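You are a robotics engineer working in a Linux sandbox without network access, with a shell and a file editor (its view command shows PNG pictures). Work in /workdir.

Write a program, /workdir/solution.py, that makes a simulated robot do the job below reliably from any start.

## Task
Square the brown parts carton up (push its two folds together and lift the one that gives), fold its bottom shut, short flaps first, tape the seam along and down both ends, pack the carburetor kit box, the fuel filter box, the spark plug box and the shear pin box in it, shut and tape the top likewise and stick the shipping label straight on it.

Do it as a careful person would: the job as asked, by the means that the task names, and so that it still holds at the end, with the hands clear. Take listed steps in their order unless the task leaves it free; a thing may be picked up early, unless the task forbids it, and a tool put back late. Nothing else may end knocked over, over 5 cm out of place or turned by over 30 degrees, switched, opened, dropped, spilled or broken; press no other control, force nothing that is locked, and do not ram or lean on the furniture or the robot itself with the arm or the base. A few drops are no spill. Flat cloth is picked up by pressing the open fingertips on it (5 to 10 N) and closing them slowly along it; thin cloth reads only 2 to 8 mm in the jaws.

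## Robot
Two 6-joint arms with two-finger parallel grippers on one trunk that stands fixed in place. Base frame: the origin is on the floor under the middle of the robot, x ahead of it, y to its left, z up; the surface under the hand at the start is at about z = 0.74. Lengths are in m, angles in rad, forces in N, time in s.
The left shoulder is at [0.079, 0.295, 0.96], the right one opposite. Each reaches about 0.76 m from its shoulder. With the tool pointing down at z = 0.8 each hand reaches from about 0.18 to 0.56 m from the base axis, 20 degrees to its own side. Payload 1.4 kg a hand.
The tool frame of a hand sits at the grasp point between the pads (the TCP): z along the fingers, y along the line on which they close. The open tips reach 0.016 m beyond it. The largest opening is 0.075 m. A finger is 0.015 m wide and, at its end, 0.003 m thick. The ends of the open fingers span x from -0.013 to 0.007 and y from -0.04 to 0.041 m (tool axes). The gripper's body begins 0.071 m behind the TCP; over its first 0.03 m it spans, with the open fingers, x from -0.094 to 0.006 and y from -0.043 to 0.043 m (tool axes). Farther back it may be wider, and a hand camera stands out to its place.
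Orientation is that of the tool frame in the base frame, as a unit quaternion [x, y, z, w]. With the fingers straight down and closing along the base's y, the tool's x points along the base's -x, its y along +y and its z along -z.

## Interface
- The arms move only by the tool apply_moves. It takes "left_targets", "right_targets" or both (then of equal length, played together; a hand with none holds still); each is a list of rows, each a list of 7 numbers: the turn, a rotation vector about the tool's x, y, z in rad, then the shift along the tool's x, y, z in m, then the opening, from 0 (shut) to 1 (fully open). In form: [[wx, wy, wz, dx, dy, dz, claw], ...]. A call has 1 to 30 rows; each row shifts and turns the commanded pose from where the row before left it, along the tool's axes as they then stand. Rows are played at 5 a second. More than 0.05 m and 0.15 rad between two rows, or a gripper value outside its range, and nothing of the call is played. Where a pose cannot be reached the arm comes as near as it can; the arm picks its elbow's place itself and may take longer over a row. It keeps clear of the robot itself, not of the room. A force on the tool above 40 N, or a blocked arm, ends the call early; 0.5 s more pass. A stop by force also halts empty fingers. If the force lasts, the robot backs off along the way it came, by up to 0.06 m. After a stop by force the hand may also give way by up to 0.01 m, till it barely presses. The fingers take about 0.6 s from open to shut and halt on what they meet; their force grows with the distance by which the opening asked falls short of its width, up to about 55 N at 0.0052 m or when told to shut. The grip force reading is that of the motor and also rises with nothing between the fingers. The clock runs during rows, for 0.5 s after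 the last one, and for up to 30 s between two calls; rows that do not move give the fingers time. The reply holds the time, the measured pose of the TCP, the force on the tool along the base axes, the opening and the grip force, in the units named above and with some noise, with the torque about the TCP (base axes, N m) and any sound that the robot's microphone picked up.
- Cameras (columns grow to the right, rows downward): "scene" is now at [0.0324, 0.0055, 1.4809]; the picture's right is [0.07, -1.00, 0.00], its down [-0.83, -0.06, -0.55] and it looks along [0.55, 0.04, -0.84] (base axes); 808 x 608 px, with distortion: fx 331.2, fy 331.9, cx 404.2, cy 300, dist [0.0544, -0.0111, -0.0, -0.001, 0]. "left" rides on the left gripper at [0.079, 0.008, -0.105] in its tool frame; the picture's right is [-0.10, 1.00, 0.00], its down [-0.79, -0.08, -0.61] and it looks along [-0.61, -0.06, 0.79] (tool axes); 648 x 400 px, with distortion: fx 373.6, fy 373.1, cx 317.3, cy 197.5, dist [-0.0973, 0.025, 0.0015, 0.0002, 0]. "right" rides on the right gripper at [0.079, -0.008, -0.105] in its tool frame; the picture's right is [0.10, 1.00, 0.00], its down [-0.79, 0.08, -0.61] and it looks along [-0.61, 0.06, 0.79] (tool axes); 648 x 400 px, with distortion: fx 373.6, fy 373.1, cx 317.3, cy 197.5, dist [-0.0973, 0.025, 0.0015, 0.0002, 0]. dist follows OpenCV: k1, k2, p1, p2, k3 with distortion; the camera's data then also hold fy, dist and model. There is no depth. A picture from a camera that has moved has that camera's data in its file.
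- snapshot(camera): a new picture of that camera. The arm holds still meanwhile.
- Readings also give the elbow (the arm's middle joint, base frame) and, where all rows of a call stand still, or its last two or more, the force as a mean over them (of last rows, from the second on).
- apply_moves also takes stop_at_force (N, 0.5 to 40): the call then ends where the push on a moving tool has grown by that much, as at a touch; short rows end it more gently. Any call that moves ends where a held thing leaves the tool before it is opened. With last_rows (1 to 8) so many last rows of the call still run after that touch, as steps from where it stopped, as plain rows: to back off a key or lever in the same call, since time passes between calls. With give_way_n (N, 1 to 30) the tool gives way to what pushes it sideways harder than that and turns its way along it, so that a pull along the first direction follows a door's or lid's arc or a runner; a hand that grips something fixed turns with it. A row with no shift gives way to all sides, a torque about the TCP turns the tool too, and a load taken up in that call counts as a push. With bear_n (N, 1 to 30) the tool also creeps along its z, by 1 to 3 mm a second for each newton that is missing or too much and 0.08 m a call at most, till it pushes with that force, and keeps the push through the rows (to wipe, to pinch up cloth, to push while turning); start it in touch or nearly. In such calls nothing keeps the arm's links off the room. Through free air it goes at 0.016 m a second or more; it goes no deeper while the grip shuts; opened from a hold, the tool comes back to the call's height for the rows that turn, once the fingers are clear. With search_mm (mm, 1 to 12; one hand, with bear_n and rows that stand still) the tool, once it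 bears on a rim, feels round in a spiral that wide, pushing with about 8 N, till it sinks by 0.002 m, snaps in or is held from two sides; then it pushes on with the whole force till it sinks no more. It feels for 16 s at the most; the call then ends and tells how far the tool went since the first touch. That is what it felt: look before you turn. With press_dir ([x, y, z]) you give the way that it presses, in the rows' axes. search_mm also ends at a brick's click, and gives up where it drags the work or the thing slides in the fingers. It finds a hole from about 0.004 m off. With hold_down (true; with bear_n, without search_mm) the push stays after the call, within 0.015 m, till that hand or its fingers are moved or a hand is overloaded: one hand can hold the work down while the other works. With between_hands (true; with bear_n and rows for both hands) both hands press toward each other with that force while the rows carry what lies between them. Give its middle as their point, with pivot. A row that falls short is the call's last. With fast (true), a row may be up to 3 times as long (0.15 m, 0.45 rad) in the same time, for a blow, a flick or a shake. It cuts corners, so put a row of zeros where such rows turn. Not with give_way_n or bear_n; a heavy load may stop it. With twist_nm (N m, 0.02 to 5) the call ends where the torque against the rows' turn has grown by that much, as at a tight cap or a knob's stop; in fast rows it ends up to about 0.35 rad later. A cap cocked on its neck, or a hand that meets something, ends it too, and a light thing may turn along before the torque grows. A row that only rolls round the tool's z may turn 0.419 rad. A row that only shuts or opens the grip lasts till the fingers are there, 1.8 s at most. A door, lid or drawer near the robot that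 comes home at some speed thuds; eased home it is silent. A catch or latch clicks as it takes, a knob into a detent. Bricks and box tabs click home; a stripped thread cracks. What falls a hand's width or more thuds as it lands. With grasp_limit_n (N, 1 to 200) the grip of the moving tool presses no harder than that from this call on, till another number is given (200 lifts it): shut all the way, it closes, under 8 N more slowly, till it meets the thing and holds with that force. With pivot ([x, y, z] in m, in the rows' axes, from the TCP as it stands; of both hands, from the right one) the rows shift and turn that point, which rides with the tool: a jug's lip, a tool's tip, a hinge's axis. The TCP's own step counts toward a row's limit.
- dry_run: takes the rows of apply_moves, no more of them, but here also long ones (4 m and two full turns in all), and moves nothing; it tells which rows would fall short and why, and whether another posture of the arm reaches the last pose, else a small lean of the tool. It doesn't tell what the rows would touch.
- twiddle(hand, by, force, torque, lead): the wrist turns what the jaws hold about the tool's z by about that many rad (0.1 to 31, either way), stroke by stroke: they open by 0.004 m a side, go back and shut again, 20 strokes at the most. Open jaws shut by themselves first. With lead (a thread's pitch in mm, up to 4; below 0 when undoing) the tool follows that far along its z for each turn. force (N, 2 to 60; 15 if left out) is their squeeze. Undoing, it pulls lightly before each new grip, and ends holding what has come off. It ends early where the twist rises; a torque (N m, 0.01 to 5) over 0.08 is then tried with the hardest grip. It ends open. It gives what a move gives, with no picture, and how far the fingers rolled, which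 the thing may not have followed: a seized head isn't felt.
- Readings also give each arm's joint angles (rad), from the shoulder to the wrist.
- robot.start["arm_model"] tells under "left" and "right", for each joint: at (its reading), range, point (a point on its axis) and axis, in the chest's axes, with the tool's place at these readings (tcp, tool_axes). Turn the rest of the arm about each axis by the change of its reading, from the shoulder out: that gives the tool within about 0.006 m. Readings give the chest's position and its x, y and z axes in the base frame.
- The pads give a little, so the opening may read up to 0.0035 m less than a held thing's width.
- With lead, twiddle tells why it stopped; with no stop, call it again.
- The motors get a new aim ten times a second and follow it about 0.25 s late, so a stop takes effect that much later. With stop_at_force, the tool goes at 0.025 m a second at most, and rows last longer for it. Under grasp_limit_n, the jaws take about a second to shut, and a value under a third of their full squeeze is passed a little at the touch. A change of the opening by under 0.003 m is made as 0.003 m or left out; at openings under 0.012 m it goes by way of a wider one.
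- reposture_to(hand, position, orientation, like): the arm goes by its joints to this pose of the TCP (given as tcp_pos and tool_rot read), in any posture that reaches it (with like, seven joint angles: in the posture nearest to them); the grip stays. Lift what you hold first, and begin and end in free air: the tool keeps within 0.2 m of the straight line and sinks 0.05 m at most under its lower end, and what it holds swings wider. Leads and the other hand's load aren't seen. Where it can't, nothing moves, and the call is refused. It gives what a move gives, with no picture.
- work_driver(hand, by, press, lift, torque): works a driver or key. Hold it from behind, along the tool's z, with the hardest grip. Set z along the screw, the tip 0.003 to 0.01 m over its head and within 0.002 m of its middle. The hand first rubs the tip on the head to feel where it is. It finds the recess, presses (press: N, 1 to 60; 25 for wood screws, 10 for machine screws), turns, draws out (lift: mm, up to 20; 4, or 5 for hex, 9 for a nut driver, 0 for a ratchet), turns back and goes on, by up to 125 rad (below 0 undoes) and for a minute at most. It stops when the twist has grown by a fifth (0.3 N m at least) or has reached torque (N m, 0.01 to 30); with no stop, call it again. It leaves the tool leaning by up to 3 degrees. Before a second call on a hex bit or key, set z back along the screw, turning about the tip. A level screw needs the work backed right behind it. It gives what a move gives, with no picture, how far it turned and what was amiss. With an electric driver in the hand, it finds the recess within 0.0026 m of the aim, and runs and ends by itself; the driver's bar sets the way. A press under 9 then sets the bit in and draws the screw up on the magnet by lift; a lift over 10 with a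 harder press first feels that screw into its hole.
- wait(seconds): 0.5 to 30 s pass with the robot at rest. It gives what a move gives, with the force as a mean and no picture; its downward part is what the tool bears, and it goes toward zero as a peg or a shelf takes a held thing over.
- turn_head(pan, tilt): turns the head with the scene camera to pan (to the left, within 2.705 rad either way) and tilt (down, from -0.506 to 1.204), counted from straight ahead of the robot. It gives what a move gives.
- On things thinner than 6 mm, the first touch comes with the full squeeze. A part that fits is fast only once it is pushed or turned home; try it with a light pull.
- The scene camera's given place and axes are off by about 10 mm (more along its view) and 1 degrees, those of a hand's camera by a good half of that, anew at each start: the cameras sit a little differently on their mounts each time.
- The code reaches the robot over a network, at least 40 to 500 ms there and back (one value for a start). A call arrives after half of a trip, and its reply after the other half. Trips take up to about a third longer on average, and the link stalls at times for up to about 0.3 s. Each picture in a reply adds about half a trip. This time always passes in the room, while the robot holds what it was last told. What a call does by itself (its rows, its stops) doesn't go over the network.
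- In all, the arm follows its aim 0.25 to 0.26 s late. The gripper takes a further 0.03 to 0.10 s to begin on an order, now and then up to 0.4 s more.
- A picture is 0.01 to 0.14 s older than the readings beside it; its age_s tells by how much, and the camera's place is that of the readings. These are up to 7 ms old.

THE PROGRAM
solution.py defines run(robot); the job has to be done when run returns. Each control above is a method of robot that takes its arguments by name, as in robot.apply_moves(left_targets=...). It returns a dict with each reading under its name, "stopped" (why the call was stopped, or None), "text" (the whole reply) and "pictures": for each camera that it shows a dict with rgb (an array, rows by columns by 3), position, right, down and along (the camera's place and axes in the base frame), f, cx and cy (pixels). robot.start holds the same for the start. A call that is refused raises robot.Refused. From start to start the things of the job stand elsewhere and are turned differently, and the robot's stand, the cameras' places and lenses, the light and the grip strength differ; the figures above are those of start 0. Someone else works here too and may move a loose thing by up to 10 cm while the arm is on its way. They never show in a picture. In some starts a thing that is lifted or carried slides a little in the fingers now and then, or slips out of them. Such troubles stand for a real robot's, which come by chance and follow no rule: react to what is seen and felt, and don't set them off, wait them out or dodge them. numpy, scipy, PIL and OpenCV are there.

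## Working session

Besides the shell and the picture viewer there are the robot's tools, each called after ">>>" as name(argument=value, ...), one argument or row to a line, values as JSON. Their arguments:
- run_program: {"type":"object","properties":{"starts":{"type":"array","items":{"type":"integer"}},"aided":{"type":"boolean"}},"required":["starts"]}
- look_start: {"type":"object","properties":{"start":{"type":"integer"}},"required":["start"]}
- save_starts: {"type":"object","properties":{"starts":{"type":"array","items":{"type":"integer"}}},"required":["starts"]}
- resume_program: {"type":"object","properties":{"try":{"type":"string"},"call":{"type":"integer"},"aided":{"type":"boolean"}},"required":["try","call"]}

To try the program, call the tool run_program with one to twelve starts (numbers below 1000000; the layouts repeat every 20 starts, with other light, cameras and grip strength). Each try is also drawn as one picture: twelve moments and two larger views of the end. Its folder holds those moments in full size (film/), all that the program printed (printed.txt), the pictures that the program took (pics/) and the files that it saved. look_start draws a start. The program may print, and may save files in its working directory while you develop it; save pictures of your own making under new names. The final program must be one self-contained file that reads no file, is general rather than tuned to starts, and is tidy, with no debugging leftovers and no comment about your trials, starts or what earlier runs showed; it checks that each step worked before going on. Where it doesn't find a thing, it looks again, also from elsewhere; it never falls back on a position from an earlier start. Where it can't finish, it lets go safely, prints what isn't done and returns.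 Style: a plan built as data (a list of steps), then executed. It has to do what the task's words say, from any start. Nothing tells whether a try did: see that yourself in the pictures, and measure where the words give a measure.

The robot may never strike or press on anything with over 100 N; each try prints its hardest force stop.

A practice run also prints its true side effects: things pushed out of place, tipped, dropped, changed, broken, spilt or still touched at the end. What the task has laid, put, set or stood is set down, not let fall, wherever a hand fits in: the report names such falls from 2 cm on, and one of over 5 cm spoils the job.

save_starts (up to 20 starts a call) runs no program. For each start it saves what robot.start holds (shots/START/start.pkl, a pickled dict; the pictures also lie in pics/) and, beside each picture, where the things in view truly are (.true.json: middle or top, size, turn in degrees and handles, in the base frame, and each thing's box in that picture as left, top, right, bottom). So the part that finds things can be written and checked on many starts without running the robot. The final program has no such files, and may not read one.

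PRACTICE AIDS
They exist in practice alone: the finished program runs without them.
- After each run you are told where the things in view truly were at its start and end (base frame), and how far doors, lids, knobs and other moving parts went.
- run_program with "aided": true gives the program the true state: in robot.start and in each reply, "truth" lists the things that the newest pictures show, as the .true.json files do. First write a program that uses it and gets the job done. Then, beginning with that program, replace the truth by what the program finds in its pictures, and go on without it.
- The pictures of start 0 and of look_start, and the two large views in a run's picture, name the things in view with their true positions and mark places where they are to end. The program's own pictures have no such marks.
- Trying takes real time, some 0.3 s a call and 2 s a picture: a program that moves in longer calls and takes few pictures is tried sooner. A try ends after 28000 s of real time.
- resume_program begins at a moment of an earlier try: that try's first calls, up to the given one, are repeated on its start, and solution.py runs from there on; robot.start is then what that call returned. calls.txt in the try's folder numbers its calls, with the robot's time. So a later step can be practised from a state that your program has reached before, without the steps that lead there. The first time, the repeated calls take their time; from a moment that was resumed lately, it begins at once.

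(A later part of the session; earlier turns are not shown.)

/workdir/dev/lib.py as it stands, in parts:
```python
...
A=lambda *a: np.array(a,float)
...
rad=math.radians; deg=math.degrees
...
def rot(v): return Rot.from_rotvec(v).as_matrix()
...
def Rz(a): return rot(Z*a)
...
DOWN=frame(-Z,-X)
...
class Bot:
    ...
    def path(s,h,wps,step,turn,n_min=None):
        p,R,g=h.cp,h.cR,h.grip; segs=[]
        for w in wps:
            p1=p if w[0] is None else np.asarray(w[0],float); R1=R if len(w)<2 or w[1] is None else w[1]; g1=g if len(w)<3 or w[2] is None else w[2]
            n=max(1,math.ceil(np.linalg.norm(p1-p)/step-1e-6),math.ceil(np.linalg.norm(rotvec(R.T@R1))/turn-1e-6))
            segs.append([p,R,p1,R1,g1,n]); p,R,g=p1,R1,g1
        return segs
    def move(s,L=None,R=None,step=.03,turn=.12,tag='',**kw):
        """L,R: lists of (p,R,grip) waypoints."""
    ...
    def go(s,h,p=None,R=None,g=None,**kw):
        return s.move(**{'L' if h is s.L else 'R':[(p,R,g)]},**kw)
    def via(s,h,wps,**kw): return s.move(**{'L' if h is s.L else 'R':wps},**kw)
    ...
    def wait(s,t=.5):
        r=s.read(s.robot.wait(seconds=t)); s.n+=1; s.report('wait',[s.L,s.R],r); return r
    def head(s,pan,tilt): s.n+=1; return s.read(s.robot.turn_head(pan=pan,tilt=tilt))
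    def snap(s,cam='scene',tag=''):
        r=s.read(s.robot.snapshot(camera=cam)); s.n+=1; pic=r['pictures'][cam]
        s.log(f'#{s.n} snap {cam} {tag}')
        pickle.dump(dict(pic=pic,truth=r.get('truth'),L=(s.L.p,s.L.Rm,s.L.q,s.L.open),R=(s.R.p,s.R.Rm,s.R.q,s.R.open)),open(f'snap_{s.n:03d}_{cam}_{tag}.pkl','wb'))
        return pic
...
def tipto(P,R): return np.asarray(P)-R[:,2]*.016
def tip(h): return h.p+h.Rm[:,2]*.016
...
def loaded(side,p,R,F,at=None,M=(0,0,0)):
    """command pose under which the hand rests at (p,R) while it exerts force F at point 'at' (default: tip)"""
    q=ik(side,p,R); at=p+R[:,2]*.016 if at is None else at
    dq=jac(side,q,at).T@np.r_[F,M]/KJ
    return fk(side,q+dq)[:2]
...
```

View /workdir/pics/a.png

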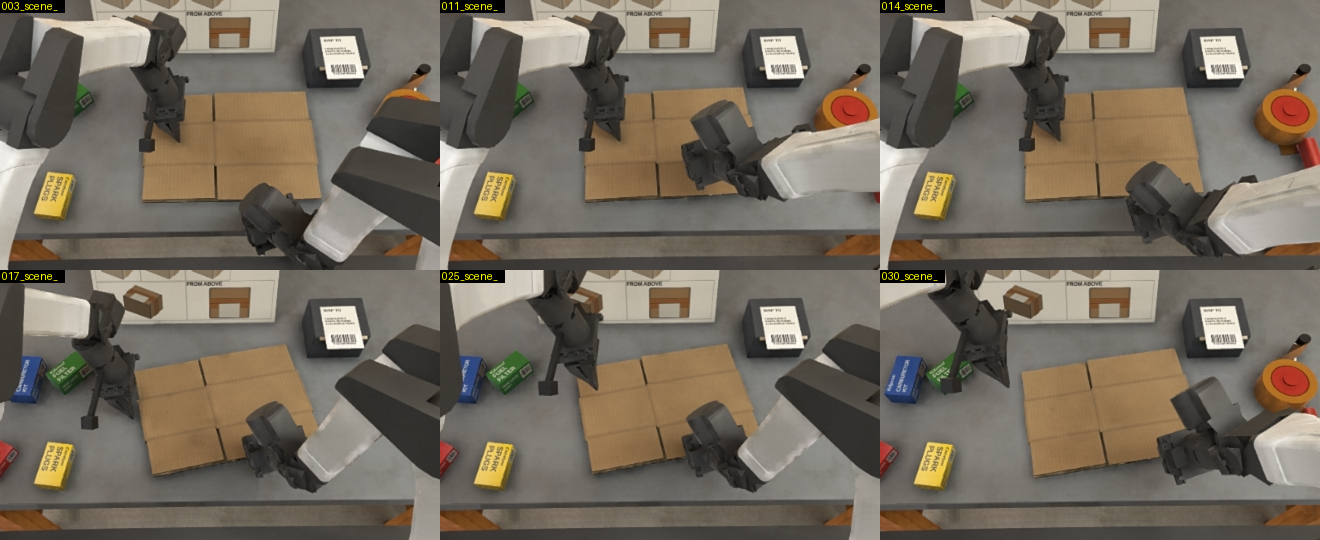

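```bash
cd /workdir; ls; ls runs; cat dev/lib.py
```

```text
dev
pics
runs
shots
solution.py
start0
002_start0
003_start0
004_start0
005_start8
006_start8
007_start8
008_start8
009_start8
010_start8
011_start8
012_start8
import math,time,pickle,json,os
import numpy as np, cv2
from scipy.spatial.transform import Rotation as Rot
np.set_printoptions(precision=4,suppress=True,linewidth=170)
A=lambda *a: np.array(a,float)
X,Y,Z=np.eye(3)
rad=math.radians; deg=math.degrees
def unit(v): v=np.asarray(v,float); return v/np.linalg.norm(v)
def rot(v): return Rot.from_rotvec(v).as_matrix()
def rotvec(R): return Rot.from_matrix(R).as_rotvec()
def Rz(a): return rot(Z*a)
def frame(z,x):
    z=unit(z); x=unit(np.asarray(x,float)-z*np.dot(x,z)); return np.c_[x,np.cross(z,x),z]
DOWN=frame(-Z,-X)
LO=A(-2.583,-1.536,.035,-1.536,.035,-2.059); HI=A(3.019,2.059,3.054,1.536,3.107,2.059)
def _rx(a): c,s=math.cos(a),math.sin(a); return np.array([[1,0,0],[0,c,-s],[0,s,c]])
def _ry(a): c,s=math.cos(a),math.sin(a); return np.array([[c,0,s],[0,1,0],[-s,0,c]])
def _rz(a): c,s=math.cos(a),math.sin(a); return np.array([[c,-s,0],[s,c,0],[0,0,1]])
T0=np.array([[0,0,1],[0,1,0],[-1,0,0.]])
def fk(side,q):
    """side +1 left, -1 right. returns tcp, R, joint points, axes"""
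    R=_rz(-side*q[0]); p=A(.06,side*.3,.96); P=[p]; Ax=[-side*Z]
    p=p+R@A(.02,0,0); P.append(p); Ax.append(R[:,1]); R=R@_ry(q[1])
    p=p+R@A(0,0,.264); P.append(p); Ax.append(R[:,1]); R=R@_ry(q[2]-math.pi/2)
    p=p+R@A(.245,0,.06); P.append(p); Ax.append(R[:,1]); R=R@_ry(q[3])
    p=p+R@A(.074,0,0); P.append(p); Ax.append(side*R[:,2]); R=R@_rz(side*(q[4]-math.pi/2))
    P.append(p); Ax.append(-side*R[:,0]); R=R@_rx(-side*q[5])
    return p+R@A(.1663,0,-.044),R@T0,np.array(P),np.array(Ax)
def ik_all(side,p,R):
    """closed form; list of joint vectors (not limited)"""
    w=p-R@A(.044,0,.1663); d=w-A(.06,side*.3,.96); out=[]
    yaw=math.atan2(d[1],d[0]); r=math.hypot(d[0],d[1])-.02; h=d[2]
    M=_rz(-yaw)@R@T0.T
    psi=math.asin(max(-1,min(1,M[1,0]))); pitch=math.atan2(-M[2,0],M[0,0])
    for pitch in (pitch,):
        N=_rz(-psi)@_ry(-pitch)@M; roll=math.atan2(N[2,1],N[1,1])
        a=r-.074*math.cos(pitch); b=h+.074*math.sin(pitch)
        L1=.264;L2=math.hypot(.245,.06);D=math.hypot(a,b)
        c=(D*D-L1*L1-L2*L2)/(2*L1*L2)
        if abs(c)>1: continue
        e=math.acos(c); q2=math.atan2(a,b)-math.atan2(L2*math.sin(e),L1+L2*math.cos(e))
        q3=e+math.atan2(.06,.245)
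        q4=pitch-q2-(q3-math.pi/2); q4=(q4+math.pi)%(2*math.pi)-math.pi
        out.append(A(-side*yaw,q2,q3,q4,math.pi/2+side*psi,-side*roll))
    return out
def ik(side,p,R):
    s=ik_all(side,p,R); return s[0] if s else None
def margin(side,p,R):
    q=ik(side,p,R)
    if q is None: return -1.
    lo=LO.copy(); lo[2]=.3
    return float(min((q-lo).min(),(HI-q).min()))
class Hand:
    def __init__(s,name,side): s.name=name; s.side=side; s.grip=1.
class Bot:
    def __init__(s,robot):
        s.robot=robot; s.L=Hand('left',1); s.R=Hand('right',-1); s.n=0; s.truth={}
        s.logf=open('log.txt','a'); s.read(robot.start,True)
        for h in (s.L,s.R): h.grip=min(1.,h.open/.075) if h.force_grip<5 else 0.
    def log(s,*a): print(*a,file=s.logf,flush=True)
    def read(s,r,sync=False):
        s.last=r
        if r.get('truth'): s.truth.update({t['name'].replace('brown parts ',''):t for t in r['truth']})
        if 'left_tcp_pos' not in r: return r
        s.t=r['t']
        for h in (s.L,s.R):
            n=h.name; h.p=np.array(r[n+'_tcp_pos']); h.Rm=Rot.from_quat(r[n+'_tool_rot']).as_matrix()
            h.F=np.array(r[n+'_force']); h.T=np.array(r[n+'_ft_torque']); h.open=r[n+'_opening']; h.force_grip=r[n+'_grasp_force']
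            h.q=np.delete(r[n+'_joint angles'],2)
            if sync: h.cp,h.cR=h.p.copy(),h.Rm.copy()
        return r
    def extra(s,r):
        std=('t:','left_','right_','chest','head pan','left joints allow','right joints allow')
        return ' | '.join(l for l in r['text'].split('\n') if not l.startswith(std))
    def path(s,h,wps,step,turn,n_min=None):
        p,R,g=h.cp,h.cR,h.grip; segs=[]
        for w in wps:
            p1=p if w[0] is None else np.asarray(w[0],float); R1=R if len(w)<2 or w[1] is None else w[1]; g1=g if len(w)<3 or w[2] is None else w[2]
            n=max(1,math.ceil(np.linalg.norm(p1-p)/step-1e-6),math.ceil(np.linalg.norm(rotvec(R.T@R1))/turn-1e-6))
            segs.append([p,R,p1,R1,g1,n]); p,R,g=p1,R1,g1
        return segs
    def move(s,L=None,R=None,step=.03,turn=.12,tag='',**kw):
        """L,R: lists of (p,R,grip) waypoints."""
        job={h:s.path(h,w,step,turn) for h,w in ((s.L,L),(s.R,R)) if w}
        if len(job)==2 and len(job[s.L])==len(job[s.R]):
            for a,b in zip(job[s.L],job[s.R]): a[5]=b[5]=max(a[5],b[5])
        poses={}
        for h,segs in job.items():
            poses[h]=[]
            for p,Ra,p1,R1,g,n in segs:
                w=rotvec(Ra.T@R1)
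                poses[h]+=[(p+(p1-p)*k/n,Ra@rot(w*k/n),g) for k in range(1,n+1)]
        N=max(len(v) for v in poses.values())
        for v in poses.values(): v+=[v[-1]]*(N-len(v))
        for i in range(0,N,30):
            args={}
            for h,v in poses.items():
                rows=[]
                for p,Rr,g in v[i:i+30]:
                    rows.append([*rotvec(h.cR.T@Rr),*(h.cR.T@(p-h.cp)),float(g)]); h.cp,h.cR,h.grip=p,Rr,g
                args[h.name+'_targets']=[[float(x) for x in r] for r in rows]
            r=s.read(s.robot.apply_moves(**args,**kw)); s.n+=1
            s.report(tag,poses.keys(),r)
            for h in poses:
                if r['stopped'] or any(k.startswith(h.name+' hand out of reach') for k in r) or any(k in kw for k in('bear_n','give_way_n')): h.cp,h.cR=h.p.copy(),h.Rm.copy()
            if r['stopped']: break
        return r
    def report(s,tag,hands,r):
        I=lambda v:','.join(str(int(round(x))) for x in v)
        s.log(f'#{s.n} {tag}',*[f'{h.name[0].upper()} {I(h.p*1e3)} e{I((h.p-h.cp)*1e3)} F{I(h.F)} o{h.open*1e3:.0f}' for h in hands],(r['stopped'] or '')[:90],s.extra(r)[:200],'|',s.cstr())
    def go(s,h,p=None,R=None,g=None,**kw):
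        return s.move(**{'L' if h is s.L else 'R':[(p,R,g)]},**kw)
    def via(s,h,wps,**kw): return s.move(**{'L' if h is s.L else 'R':wps},**kw)
    def repost(s,h,p,R,tag=''):
        q=ik(h.side,p,R); kw={} if q is None else dict(like=[float(x) for x in np.insert(q,2,0)])
        r=s.read(s.robot.reposture_to(hand=h.name,position=[float(x) for x in p],orientation=[float(x) for x in Rot.from_matrix(R).as_quat()],**kw)); s.n+=1
        h.cp,h.cR=np.array(p,float),R; s.report('repost '+tag,[h],r); return r
    def wait(s,t=.5):
        r=s.read(s.robot.wait(seconds=t)); s.n+=1; s.report('wait',[s.L,s.R],r); return r
    def head(s,pan,tilt): s.n+=1; return s.read(s.robot.turn_head(pan=pan,tilt=tilt))
    def snap(s,cam='scene',tag=''):
        r=s.read(s.robot.snapshot(camera=cam)); s.n+=1; pic=r['pictures'][cam]
        s.log(f'#{s.n} snap {cam} {tag}')
        pickle.dump(dict(pic=pic,truth=r.get('truth'),L=(s.L.p,s.L.Rm,s.L.q,s.L.open),R=(s.R.p,s.R.Rm,s.R.q,s.R.open)),open(f'snap_{s.n:03d}_{cam}_{tag}.pkl','wb'))
        return pic
    def cstr(s):
        out=[]
        for t in s.last.get('truth') or []:
            n=t['name']
            if n=='brown parts carton': out.append(f"C{[round(x*1e3) for x in t['centre']]}y{t['yaw']:.0f}t{t['tilt']}".replace(' ',''))
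            elif 'now' in t and abs(t['now'])>1.5 and 'back wall' not in n: out.append(f"{''.join(w[0] for w in n.split()[3:])}{t['now']:.0f}")
        return ' '.join(sorted(out))
CAM={1:A(.079,.008,-.105),-1:A(.079,-.008,-.105)}
def look_pose(side,target,dist,along,up_hint):
    """tool pose that puts the camera at dist from the target, looking along 'along'"""
    al=unit(A(-.61,-.06*side,.79)); dn=unit(A(-.79,-.08*side,-.61))
    Ct=frame(al,dn); Cw=frame(along,up_hint); R=Cw@Ct.T
    return np.asarray(target)-unit(along)*dist-R@CAM[side],R
def project(pic,P):
    P=np.atleast_2d(P)-pic['position']; x=P@pic['right'];y=P@pic['down'];z=P@pic['along']
    x=x/z;y=y/z;k1,k2,p1,p2,k3=pic['dist'];r2=x*x+y*y;f=1+k1*r2+k2*r2*r2+k3*r2**3
    return np.c_[pic['cx']+pic['f']*(x*f+2*p1*x*y+p2*(r2+2*x*x)),pic['cy']+pic['fy']*(y*f+p1*(r2+2*y*y)+2*p2*x*y)]
def rays(pic,uv):
    K=np.array([[pic['f'],0,pic['cx']],[0,pic['fy'],pic['cy']],[0,0,1]])
    n=cv2.undistortPoints(np.asarray(uv,float).reshape(-1,1,2),K,np.array(pic['dist'],float)).reshape(-1,2)
    return n[:,:1]*pic['right']+n[:,1:]*pic['down']+pic['along']
def on_plane(pic,uv,z):
    d=rays(pic,uv); return pic['position']+d*((z-pic['position'][2])/d[:,2:])

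def tipto(P,R): return np.asarray(P)-R[:,2]*.016
def tip(h): return h.p+h.Rm[:,2]*.016
KJ=A(80,80,80,10,10,10)
def jac(side,q,point=None):
    p,R,P,Ax=fk(side,q); pt=p if point is None else point
    return np.vstack([np.cross(Ax,pt-P).T,Ax.T])
def loaded(side,p,R,F,at=None,M=(0,0,0)):
    """command pose under which the hand rests at (p,R) while it exerts force F at point 'at' (default: tip)"""
    q=ik(side,p,R); at=p+R[:,2]*.016 if at is None else at
    dq=jac(side,q,at).T@np.r_[F,M]/KJ
    return fk(side,q+dq)[:2]
def felt(h,at=None):
    q=ik(h.side,h.p,h.Rm); tau=(ik(h.side,h.cp,h.cR)-q)*KJ
    w=1/A(.4,1,.8,.08,.08,.06); J=jac(h.side,q,tip(h) if at is None else at)[:3]
    return np.linalg.lstsq(J.T*w[:,None],tau*w,rcond=None)[0]
```

```bash
cd /workdir; cat solution.py; cat dev/mont.py; cat dev/ortho.py; cat dev/last; cat shots/8/pics/*scene.true.json | head -c 6000
```

```text
import sys; sys.path.insert(0,'/workdir/dev')
from lib import *
def run(robot):
    b=Bot(robot); L,R=b.L,b.R
    b.head(0,1.1)
    def cf():
        c=A(*b.truth['carton']['centre']); C=Rz(rad(b.truth['carton']['yaw']+90)); c[2]=.74
        return C,lambda bb,a,z: c+C@A(bb,a,z)
    C,W=cf()
    RL=C@rot(X*rad(-19))@DOWN
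    hd=Rz(rad(15))
    RR=C@hd@frame(A(math.sin(rad(35)),0,-math.cos(rad(35))),Y)
    b.log(margin(-1,W(-.14,-.17,.01),RR),margin(-1,W(-.14,-.17,.01),RR@Rz(math.pi)))
    if margin(-1,W(-.14,-.17,.01),RR)<margin(-1,W(-.14,-.17,.01),RR@Rz(math.pi)): RR=RR@Rz(math.pi)
    b.move(L=[(tipto(W(0,.02,.1),RL),RL,0),(tipto(W(0,.02,-.008),RL),RL,0)],R=[(tipto(W(-.145,-.17,.12),RR),RR,0),(tipto(W(-.145,-.17,-.008),RR),RR,0)])
    z0=tip(R)[2]-.74
    b.snap('scene')
    b.go(R,*loaded(-1,tipto(W(-.125,-.17,z0),RR),RR,C@A(3,0,0)),step=.005)
    for al in (10,20,35,50,65,80):
        a=rad(al)
        b.go(R,*loaded(-1,tipto(W(-.053-.075*math.cos(a),-.17,z0+.07*math.sin(a)),RR),RR,C@A(2,0,1.5)),step=.008)
        b.log('   felt',felt(R).round(1))
    b.snap('scene')
    b.go(R,tipto(W(-.14,-.17,.06),RR),RR,step=.01); b.wait(2); b.snap('scene')
    b.via(R,[(tipto(W(-.12,-.17,.025),RR),),(tipto(W(-.07,-.17,.02),RR),),loaded(-1,tipto(W(-.068,-.17,.003),RR),RR,A(0,0,-7))],step=.01)
    C,W=cf()
    b.via(L,[(tipto(W(0,.02,.04),RL),),(tipto(W(0,.125,.04),RL),),(tipto(W(0,.125,-.008),RL),)]); z0=tip(L)[2]-.74+.001
    b.snap('scene')
    for al in (0,5,10,15,20,25,30):
        a=rad(al)
        b.go(L,*loaded(1,tipto(W(0,-.105+.212*math.cos(a),z0+.21*math.sin(a)),RL),RL,C@A(0,-4,1.5*(al>0))),step=.008)
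        b.log('   felt',felt(L).round(1))
    b.snap('scene')
    b.go(L,L.cp+A(0,.06,0),step=.01); b.wait(2)
    b.via(R,[(tipto(W(-.08,-.17,.015),RR),),(tipto(W(-.15,-.17,.03),RR),),(tipto(W(-.15,-.2,.1),RR),)],step=.02); b.wait(5)
    b.snap('scene')
#!/usr/bin/env python3
"""mont.py out cols scale [crop x0,y0,x1,y1|-] files...  (png or snap pkl)"""
import sys,pickle,os
from PIL import Image,ImageDraw
out,cols,sc,crop=sys.argv[1],int(sys.argv[2]),float(sys.argv[3]),sys.argv[4]
ims=[]
for f in sys.argv[5:]:
    im=Image.fromarray(pickle.load(open(f,'rb'))['pic']['rgb']) if f.endswith('.pkl') else Image.open(f).convert('RGB')
    if crop!='-': im=im.crop(tuple(map(int,crop.split(','))))
    im=im.resize((int(im.width*sc),int(im.height*sc)),Image.LANCZOS); d=ImageDraw.Draw(im); t=os.path.basename(f).replace('snap_','')[:-4]; d.rectangle((0,0,6*len(t)+4,12),fill='black'); d.text((2,0),t,fill='yellow'); ims.append(im)
w=max(i.width for i in ims);h=max(i.height for i in ims)
W=Image.new('RGB',(w*min(cols,len(ims)),h*((len(ims)+cols-1)//cols)))
for k,i in enumerate(ims): W.paste(i,(k%cols*w,k//cols*h))
W.save(out)
#!/usr/bin/env python3
import sys; sys.path.insert(0,'/workdir/dev')
from lib import *
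def ortho(pic,c,half,z,res=.0005,grid=.02):
    """top view: up = +x, left = +y"""
    nx,ny=int(2*half[0]/res),int(2*half[1]/res)
    xs=c[0]+half[0]-res*np.arange(nx); ys=c[1]+half[1]-res*np.arange(ny)
    P=np.stack(np.broadcast_arrays(xs[:,None],ys[None,:],z),-1).reshape(-1,3)
    uv=project(pic,P).reshape(nx,ny,2).astype(np.float32)
    im=cv2.remap(pic['rgb'],uv[...,0],uv[...,1],cv2.INTER_CUBIC)
    if grid:
        o=im.copy()
        for x in np.arange(math.ceil(xs[-1]/grid),xs[0]/grid)*grid:
            r=int(round((xs[0]-x)/res)); cv2.line(o,(0,r),(ny,r),(0,255,255),1)
        for y in np.arange(math.ceil(ys[-1]/grid),ys[0]/grid)*grid:
            r=int(round((ys[0]-y)/res)); cv2.line(o,(r,0),(r,nx),(0,255,255),1)
        im=cv2.addWeighted(im,.7,o,.3,0)
        for x in np.arange(math.ceil(xs[-1]/grid),xs[0]/grid)*grid: cv2.putText(im,f'{x:.2f}',(0,int((xs[0]-x)/res)),0,.35,(255,255,0),1)
        for y in np.arange(math.ceil(ys[-1]/grid),ys[0]/grid)*grid: cv2.putText(im,f'{y:.2f}',(int((ys[0]-y)/res)-15,10),0,.3,(255,255,0),1)
    return im
def save(im,f): cv2.imwrite(f,im[...,::-1])
def load(f): return pickle.load(open(f,'rb'))
#!/bin/bash
ls -d /workdir/runs/*/ | sort -V | tail -${1:-1} | head -1 | sed 's:/$::'
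{"time_s": 0.0, "things": [{"name": "brown parts carton", "centre": [0.43, 0.015, 0.742], "size": [0.21, 0.106, 0.004], "yaw": -90.0, "tilt": 0, "foot_top_z": [0.74, 0.743]}, {"name": "carburetor kit box", "centre": [0.516, 0.378, 0.757], "size": [0.1, 0.054, 0.034], "yaw": -5.0, "tilt": 0, "foot_top_z": [0.74, 0.774], "box": [233, 226, 271, 274]}, {"name": "brown parts carton inside", "top": [0.383, 0.015, 0.818], "size": [0.198, 0.138], "yaw": -90.0}, {"name": "fuel filter box", "centre": [0.53, 0.284, 0.761], "size": [0.085, 0.042, 0.042], "yaw": -42.0, "tilt": 0, "foot_top_z": [0.74, 0.782], "box": [279, 225, 320, 268]}, {"name": "spark plug box", "centre": [0.313, 0.286, 0.753], "size": [0.088, 0.05, 0.026], "yaw": 172.0, "tilt": 0, "foot_top_z": [0.74, 0.766], "box": [252, 312, 296, 362]}, {"name": "shear pin box", "centre": [0.327, 0.404, 0.755], "size": [0.07, 0.045, 0.03], "yaw": -26.0, "tilt": 0, "foot_top_z": [0.74, 0.77], "box": [194, 304, 241, 348]}, {"name": "shipping label", "centre": [0.6, -0.305, 0.815], "size": [0.076, 0.114, 0.0], "yaw": -90.0, "tilt": 0, "foot_top_z": [0.814, 0.816], "box": [551, 215, 593, 245]}, {"name": "brown parts carton back bottom flap", "centre": [0.339, -0.135, 0.751], "handles": [[0.309, -0.169, 0.751]], "moves": "turns", "axis": [0.0, -1.0, 0.0], "pivot": [0.377, -0.135, 0.751], "now": 0.0, "shut_open": [90.0, 0.0], "box": [434, 319, 540, 363]}, {"name": "brown parts carton front bottom flap", "centre": [0.339, 0.015, 0.742], "handles": [[0.309, 0.049, 0.742]], "moves": "turns", "axis": [0.0, 1.0, 0.0], "pivot": [0.377, 0.015, 0.742], "now": 0.0, "shut_open": [90.0, 0.0], "box": [359, 321, 462, 358]}, {"name": "brown parts carton left bottom flap", "centre": [0.343, 0.045, 0.748], "handles": [[0.313, 0.021, 0.749]], "moves":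 "turns", "axis": [0.0, -1.0, 0.03], "pivot": [0.381, 0.045, 0.748], "now": 0.0, "shut_open": [90.0, 0.0], "box": [359, 314, 433, 353]}, {"name": "brown parts carton back wall", "centre": [0.43, -0.135, 0.751], "moves": "turns", "axis": [-1.0, 0.0, 0.0], "pivot": [0.43, -0.24, 0.749], "now": 178.0, "shut_open": [90.0, 0.0], "box": [434, 275, 539, 327]}, {"name": "brown parts carton left wall", "centre": [0.43, 0.045, 0.748], "moves": "turns", "axis": [-1.0, 0.0, 0.0], "pivot": [0.43, -0.03, 0.749], "now": 2.0, "shut_open": [90.0, 0.0], "box": [362, 273, 435, 318]}, {"name": "brown parts carton left top flap", "centre": [0.517, 0.045, 0.748], "handles": [[0.547, 0.045, 0.748]], "moves": "turns", "axis": [0.0, 1.0, -0.03], "pivot": [0.479, 0.045, 0.748], "now": 0.0, "shut_open": [90.0, 0.0], "box": [370, 246, 426, 276]}, {"name": "brown parts carton back top flap", "centre": [0.521, -0.135, 0.751], "handles": [[0.551, -0.135, 0.751]], "moves": "turns", "axis": [0.0, 1.0, 0.0], "pivot": [0.483, -0.135, 0.751], "now": 0.0, "shut_open": [90.0, 0.0], "box": [443, 252, 533, 281]}, {"name": "brown parts carton front top flap", "centre": [0.521, 0.015, 0.742], "handles": [[0.551, 0.015, 0.742]], "moves": "turns", "axis": [0.0, -1.0, 0.0], "pivot": [0.483, 0.015, 0.742], "now": 0.0, "shut_open": [90.0, 0.0]}]}
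```

View /workdir/start0/pics/000_scene.png

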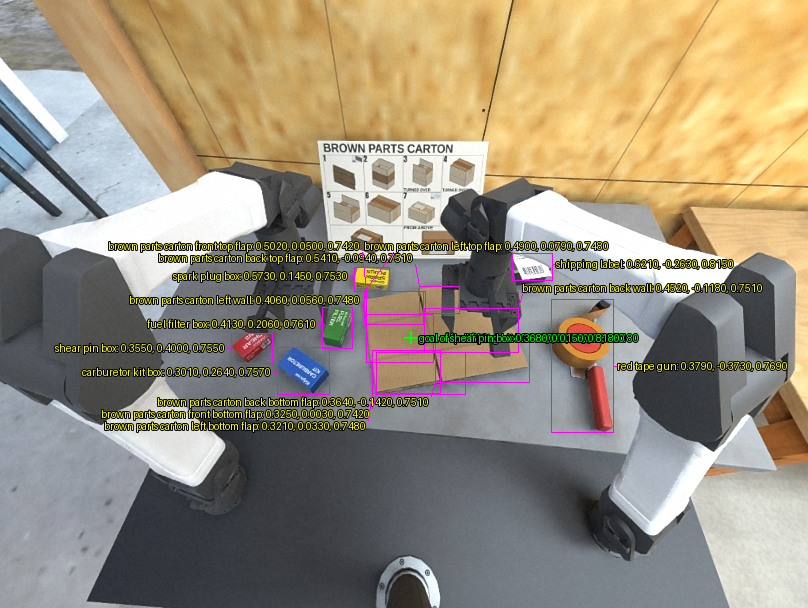

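```bash
cd /workdir; ls pics runs/012_start8 runs/012_start8/film | head -80; cat runs/012_start8/log.txt | cut -c1-220; cat runs/008_start8/log.txt | cut -c1-200
```

```text
pics:
a.png
all0.png
all1.png
b.png

runs/012_start8:
calls.txt
film
film.png
log.txt
pics
printed.txt
snap_003_scene_.pkl
snap_011_scene_.pkl
snap_014_scene_.pkl
snap_017_scene_.pkl
snap_025_scene_.pkl
snap_030_scene_.pkl
solution.py

runs/012_start8/film:
00_0s.png
01_6s.png
02_11s.png
03_15s.png
04_20s.png
05_20s.png
06_26s.png
07_32s.png
08_35s.png
09_43s.png
10_48s.png
11_48s.png
0.08858616672956598 0.2617167260269677
#2  L 435,40,770 e5,0,23 F-3,3,9 o0 R 277,-155,762 e0,2,17 F-2,0,7 o0  right hand out of reach, approached as far as the arm can: row 21 (row 21: the arm would meet the robot's body; short by 0.016 m and 0.0 rad) | C[430
#3 snap scene 
#4  R 281,-158,762 e-28,-7,-9 F-24,-1,22 o0   | C[430,15,742]y-90t0 lw2
#5  R 296,-161,773 e-10,-9,-11 F-1,0,-3 o0   | C[433,14,742]y-88t0 bbf-3 lw2
   felt [-3.   0.5  7.1]
#6  R 307,-152,792 e-3,-1,-4 F-1,0,-3 o0   | C[434,14,742]y-88t0 lw2
   felt [-2.8 -0.4  4.7]
#7  R 317,-155,809 e-2,-3,-4 F-2,0,-4 o0   | C[434,14,742]y-88t0 lw2
   felt [-2.3  0.2  3.4]
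#8  R 331,-156,823 e-2,-4,-5 F-1,0,-3 o0   | C[434,14,742]y-88t0 lw2
   felt [-3.4  0.3  4.2]
#9  R 349,-155,834 e-2,-3,-5 F0,0,-3 o0   | C[434,14,742]y-88t0 lw2
   felt [-3.1  0.3  4. ]
#10  R 369,-154,844 e-1,-2,0 F-3,-1,0 o0   | C[434,13,742]y-88t0 lw2
   felt [-0.1  0.2  0.2]
#11 snap scene 
#12  R 282,-160,811 e1,-2,-2 F1,1,-2 o0   | C[434,13,742]y-88t0 lw2
#13 wait L 437,39,770 e7,-2,23 F-1,2,8 o0 R 282,-160,811 e1,-2,-2 F2,-1,-2 o0   | C[434,13,742]y-88t0 lw2
#14 snap scene 
#15  R 357,-167,770 e30,3,36 F-11,-4,28 o0   | C[439,15,743]y-81t0 lw2
#16  L 428,143,759 e8,-1,12 F3,1,6 o0   | C[435,21,745]y-78t2 lw2
#17 snap scene 
#18  L 425,126,762 e-5,20,-6 F-7,6,1 o0   | C[436,21,745]y-78t2 lw2
   felt [-0.2 -3.8 -1.5]
#19  L 427,125,770 e-4,21,-20 F3,2,-5 o0   | C[438,20,746]y-79t2 lw2
   felt [-0.4 -2.9  2.8]
#20  L 427,106,800 e-3,4,-8 F0,0,-2 o0   | C[439,20,746]y-79t2 lw2
   felt [-0.   0.1  2.3]
#21  L 428,101,817 e-2,4,-9 F-2,0,-2 o0   | C[439,20,745]y-79t2 lw2
   felt [ 0.  -0.   1.7]
#22  L 429,96,834 e-2,4,-9 F-5,2,-2 o0   | C[439,20,745]y-79t2 lw2
   felt [0.  0.1 1.8]
#23  L 430,89,851 e-2,4,-10 F-2,1,-2 o0   | C[439,20,745]y-79t2 lw2
   felt [ 0.  -0.   1.6]
#24  L 431,79,868 e-2,2,-9 F0,0,-2 o0   | C[439,20,745]y-79t2 lw2
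   felt [0.1 0.4 1.8]
#25 snap scene 
#26  L 435,136,871 e2,-1,-5 F5,-2,-1 o0   | C[440,20,745]y-79t2 lw2
#27 wait L 435,136,872 e2,-1,-5 F5,-1,0 o0 R 363,-164,769 e37,5,35 F-5,-2,16 o0   | C[440,20,745]y-79t2 lw2
#28  R 310,-212,848 e-3,-3,-5 F-1,1,-2 o0   | C[431,12,742]y-81t0 lw2
#29 wait L 435,136,872 e2,-1,-5 F3,-2,0 o0 R 311,-212,848 e-2,-3,-5 F-1,1,-2 o0   | C[431,12,742]y-81t0 lw2
#30 snap scene 
#2  L 434,158,759 e4,2,13 F0,2,8 o0 R 431,-281,748 e1,1,8 F-1,0,4 o0   | C[430,15,742]y-90t0 lw2
#3  L 434,151,759 e4,29,12 F-4,8,9 o0 R 437,-262,748 e7,-15,7 F1,-6,4 o0   | C[430,15,742]y-90t0 lw2
#4  L 435,144,759 e5,28,12 F-7,8,10 o0 R 438,-258,748 e8,-17,7 F6,-9,4 o0   | C[430,15,742]y-90t0 lw2
#5  L 435,144,759 e5,32,12 F-3,10,11 o0 R 437,-252,748 e7,-16,7 F0,-10,10 o0   | C[430,15,742]y-90t0 lw2
#6  L 435,138,759 e5,32,12 F-6,10,10 o0 R 438,-248,748 e8,-17,7 F2,-7,4 o0   | C[430,15,742]y-90t0 lw2
#7  L 436,132,759 e6,31,13 F0,8,8 o0 R 439,-244,748 e9,-18,7 F3,-9,3 o0   | C[430,17,742]y-90t0 lw2
#8 snap scene 
#9  R 431,-232,759 e1,-8,-9 F5,-4,-3 o0   | C[427,31,744]y-91t1 lw2
#10  R 434,-230,783 e4,-12,-8 F7,-5,-4 o0   | C[428,31,751]y-91t5 lw2
#11  R 435,-226,805 e5,-19,-9 F2,-7,-1 o0   | C[429,32,758]y-90t9 lw2
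#12 snap scene 
#13  R 439,-221,822 e9,-29,-11 F3,-10,-1 o0   | C[430,32,763]y-90t12 lw2
#14  R 443,-216,839 e13,-41,-12 F7,-15,1 o0   | C[431,33,767]y-89t14 lw2
#15  R 446,-211,849 e16,-57,-16 F2,-18,3 o0   | C[431,34,770]y-89t16 lw2
#16 snap scene 
#17  R 453,-206,858 e23,-76,-17 F2,-23,5 o0   | C[433,34,772]y-88t17 lw2
#18  R 473,-201,864 e43,-94,-17 F2,-26,6 o0   | C[439,34,774]y-84t18 lw2
#19  R 503,-190,873 e73,-109,-10 F5,-27,7 o0   | C[449,34,776]y-79t19 lw2
#20 snap scene 
#21  R 550,-175,896 e120,-119,15 F4,-1,2 o0 stopped in row 3 (right hand): the arm was blocked (hand on something outside); the comman stops so far: 1 | stopped in row 3 (right hand): the arm was bloc
#22  R 418,-29,877 e-12,3,2 F6,2,-1 o0  stops so far: 1 | C[466,32,742]y-70t0 lw2
#23 snap scene 
#24  R 423,-128,916 e-7,3,1 F3,2,-1 o0  stops so far: 1 | C[466,32,742]y-70t0 lw2
#25 wait L 437,137,760 e7,35,14 F1,0,2 o0 R 423,-128,916 e-7,3,1 F3,2,-1 o0  stops so far: 1 | C[466,32,742]y-70t0 lw2
#26 snap scene 
#27 wait L 437,137,760 e7,35,14 F1,0,2 o0 R 423,-129,916 e-7,3,1 F2,2,0 o0  stops so far: 1 | C[466,32,742]y-70t0 lw2
```

```bash
cd /workdir; cat > solution.py <<'EOF'
import sys; sys.path.insert(0,'/workdir/dev')
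from lib import *
def run(robot):
    b=Bot(robot); L,R=b.L,b.R
    b.head(0,1.1)
    def cf():
        c=A(*b.truth['carton']['centre']); C=Rz(rad(b.truth['carton']['yaw']+90)); c[2]=.74
        return C,lambda bb,a,z: c+C@A(bb,a,z)
    C,W=cf(); D=DOWN
    T=lambda P,Rm=D:tipto(P,Rm)
    b.move(L=[(T(W(0,.04,.06)),D,0),(T(W(0,.04,-.005)),D,0)],R=[(T(W(0,-.19,.06)),D,0),(T(W(0,-.19,0)),D,0)],tag='press')
    b.move(L=[(T(W(-.09,.04,-.005)),)],R=[(T(W(-.09,-.19,0)),)],step=.015,tag='drag')
    b.move(L=[(T(W(-.08,.04,-.008)),)],R=[(T(W(-.08,-.19,.06)),)],step=.015,tag='up')
    b.snap('scene')
    C,W=cf()
    RR=C@rot(Y*rad(0))@D
    b.via(R,[(T(W(.155,-.17,.06)),RR),(T(W(.155,-.17,-.006)),)],tag='down')
    z0=tip(R)[2]-.74
    b.snap('right')
    def arc(al,F=A(-3,0,1)):
        a=rad(al); b.go(R,*loaded(-1,T(W(.053+.006+.075*math.cos(a),-.17,z0+.075*math.sin(a))),RR,C@F),step=.006,tag=f'arc{al}')
    arc(0,A(-3,0,0))
    for al in (8,16,25,35,45): arc(al)
    b.snap('scene')
    for al in (60,75,90): arc(al,A(-1,0,0))
    b.snap('scene')
    for al in (75,60,45,30): arc(al,A(0,0,0))
    b.go(R,T(W(.15,-.17,.06)),step=.01); b.wait(3)
    b.snap('scene')
EOF
```

```text
(no output)
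```

>>> run_program(
  starts=[8],
  aided=true,
)

```text
start 8: the program ran to its end; ended at 33 s after 25 calls; force stops 0; side effects: parcel left is still touched; picture: runs/013_start8/film.png
truly, at the start (base frame, m): brown parts carton middle [0.43, 0.015, 0.742], turned -90.0 degrees; carburetor kit box middle [0.516, 0.378, 0.757], turned -5.0 degrees; brown parts carton inside top [0.383, 0.015, 0.818], turned -90.0 degrees; fuel filter box middle [0.53, 0.284, 0.761], turned -42.0 degrees; spark plug box middle [0.313, 0.286, 0.753], turned 172.0 degrees; shear pin box middle [0.327, 0.404, 0.755], turned -26.0 degrees; shipping label middle [0.6, -0.305, 0.815], turned -90.0 degrees; brown parts carton back bottom flap middle [0.339, -0.135, 0.751], turned to 0.0 degrees (shut 90.0, open 0.0); brown parts carton front bottom flap middle [0.339, 0.015, 0.742], turned to 0.0 degrees (shut 90.0, open 0.0); brown parts carton left bottom flap middle [0.343, 0.045, 0.748], turned to 0.0 degrees (shut 90.0, open 0.0); brown parts carton back wall middle [0.43, -0.135, 0.751], turned to 178.0 degrees (shut 90.0, open 0.0); brown parts carton left wall middle [0.43, 0.045, 0.748], turned to 2.0 degrees (shut 90.0, open 0.0); brown parts carton left top flap middle [0.517, 0.045, 0.748], turned to 0.0 degrees (shut 90.0, open 0.0); brown parts carton back top flap middle [0.521, -0.135, 0.751], turned to 0.0 degrees (shut 90.0, open 0.0); brown parts carton front top flap middle [0.521, 0.015, 0.742], turned to 0.0 degrees (shut 90.0, open 0.0)
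truly, at the end (base frame, m): brown parts carton middle [0.376, 0.014, 0.742], turned -90.0 degrees; carburetor kit box middle [0.516, 0.378, 0.757], turned -5.0 degrees; brown parts carton inside top [0.329, 0.014, 0.818], turned -90.0 degrees; fuel filter box middle [0.53, 0.284, 0.761], turned -42.0 degrees; spark plug box middle [0.313, 0.286, 0.753], turned 172.0 degrees; shear pin box middle [0.327, 0.404, 0.755], turned -26.0 degrees; shipping label middle [0.6, -0.305, 0.815], turned -90.0 degrees; brown parts carton left wall middle [0.376, 0.045, 0.748], turned to 2.0 degrees (shut 90.0, open 0.0); brown parts carton back top flap middle [0.468, -0.135, 0.751], turned to 0.0 degrees (shut 90.0, open 0.0); brown parts carton left top flap middle [0.464, 0.045, 0.748], turned to 0.0 degrees (shut 90.0, open 0.0); brown parts carton left bottom flap middle [0.289, 0.045, 0.748], turned to 0.0 degrees (shut 90.0, open 0.0); brown parts carton front top flap middle [0.468, 0.014, 0.742], turned to 0.0 degrees (shut 90.0, open 0.0); brown parts carton front bottom flap middle [0.285, 0.014, 0.742], turned to 0.0 degrees (shut 90.0, open 0.0); brown parts carton back wall middle [0.376, -0.135, 0.751], turned to 178.0 degrees (shut 90.0, open 0.0); label feeder middle [0.626, -0.305, 0.777], turned -90.0 degrees; brown parts carton back bottom flap middle [0.285, -0.135, 0.751], turned to 0.0 degrees (shut 90.0, open 0.0)
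truly, parts that move: brown parts carton back bottom flap turns from 90 (shut) to 0 (open) degrees: 0 at the start, 0 to 0 on the way, 0 at the end; brown parts carton front bottom flap turns from 90 (shut) to 0 (open) degrees: 0 at the start, 0 to 0 on the way, 0 at the end; brown parts carton left bottom flap turns from 90 (shut) to 0 (open) degrees: 0 at the start, 0 to 0 on the way, 0 at the end; brown parts carton back wall turns from 90 (shut) to 0 (open) degrees: 178 at the start, 178 to 178 on the way, 178 at the end; brown parts carton left wall turns from 90 (shut) to 0 (open) degrees: 2 at the start, 2 to 2 on the way, 2 at the end; brown parts carton left top flap turns from 90 (shut) to 0 (open) degrees: 0 at the start, 0 to 0 on the way, 0 at the end; brown parts carton back top flap turns from 90 (shut) to 0 (open) degrees: 0 at the start, 0 to 0 on the way, 0 at the end; brown parts carton front top flap turns from 90 (shut) to 0 (open) degrees: 0 at the start, 0 to 0 on the way, 0 at the end
```

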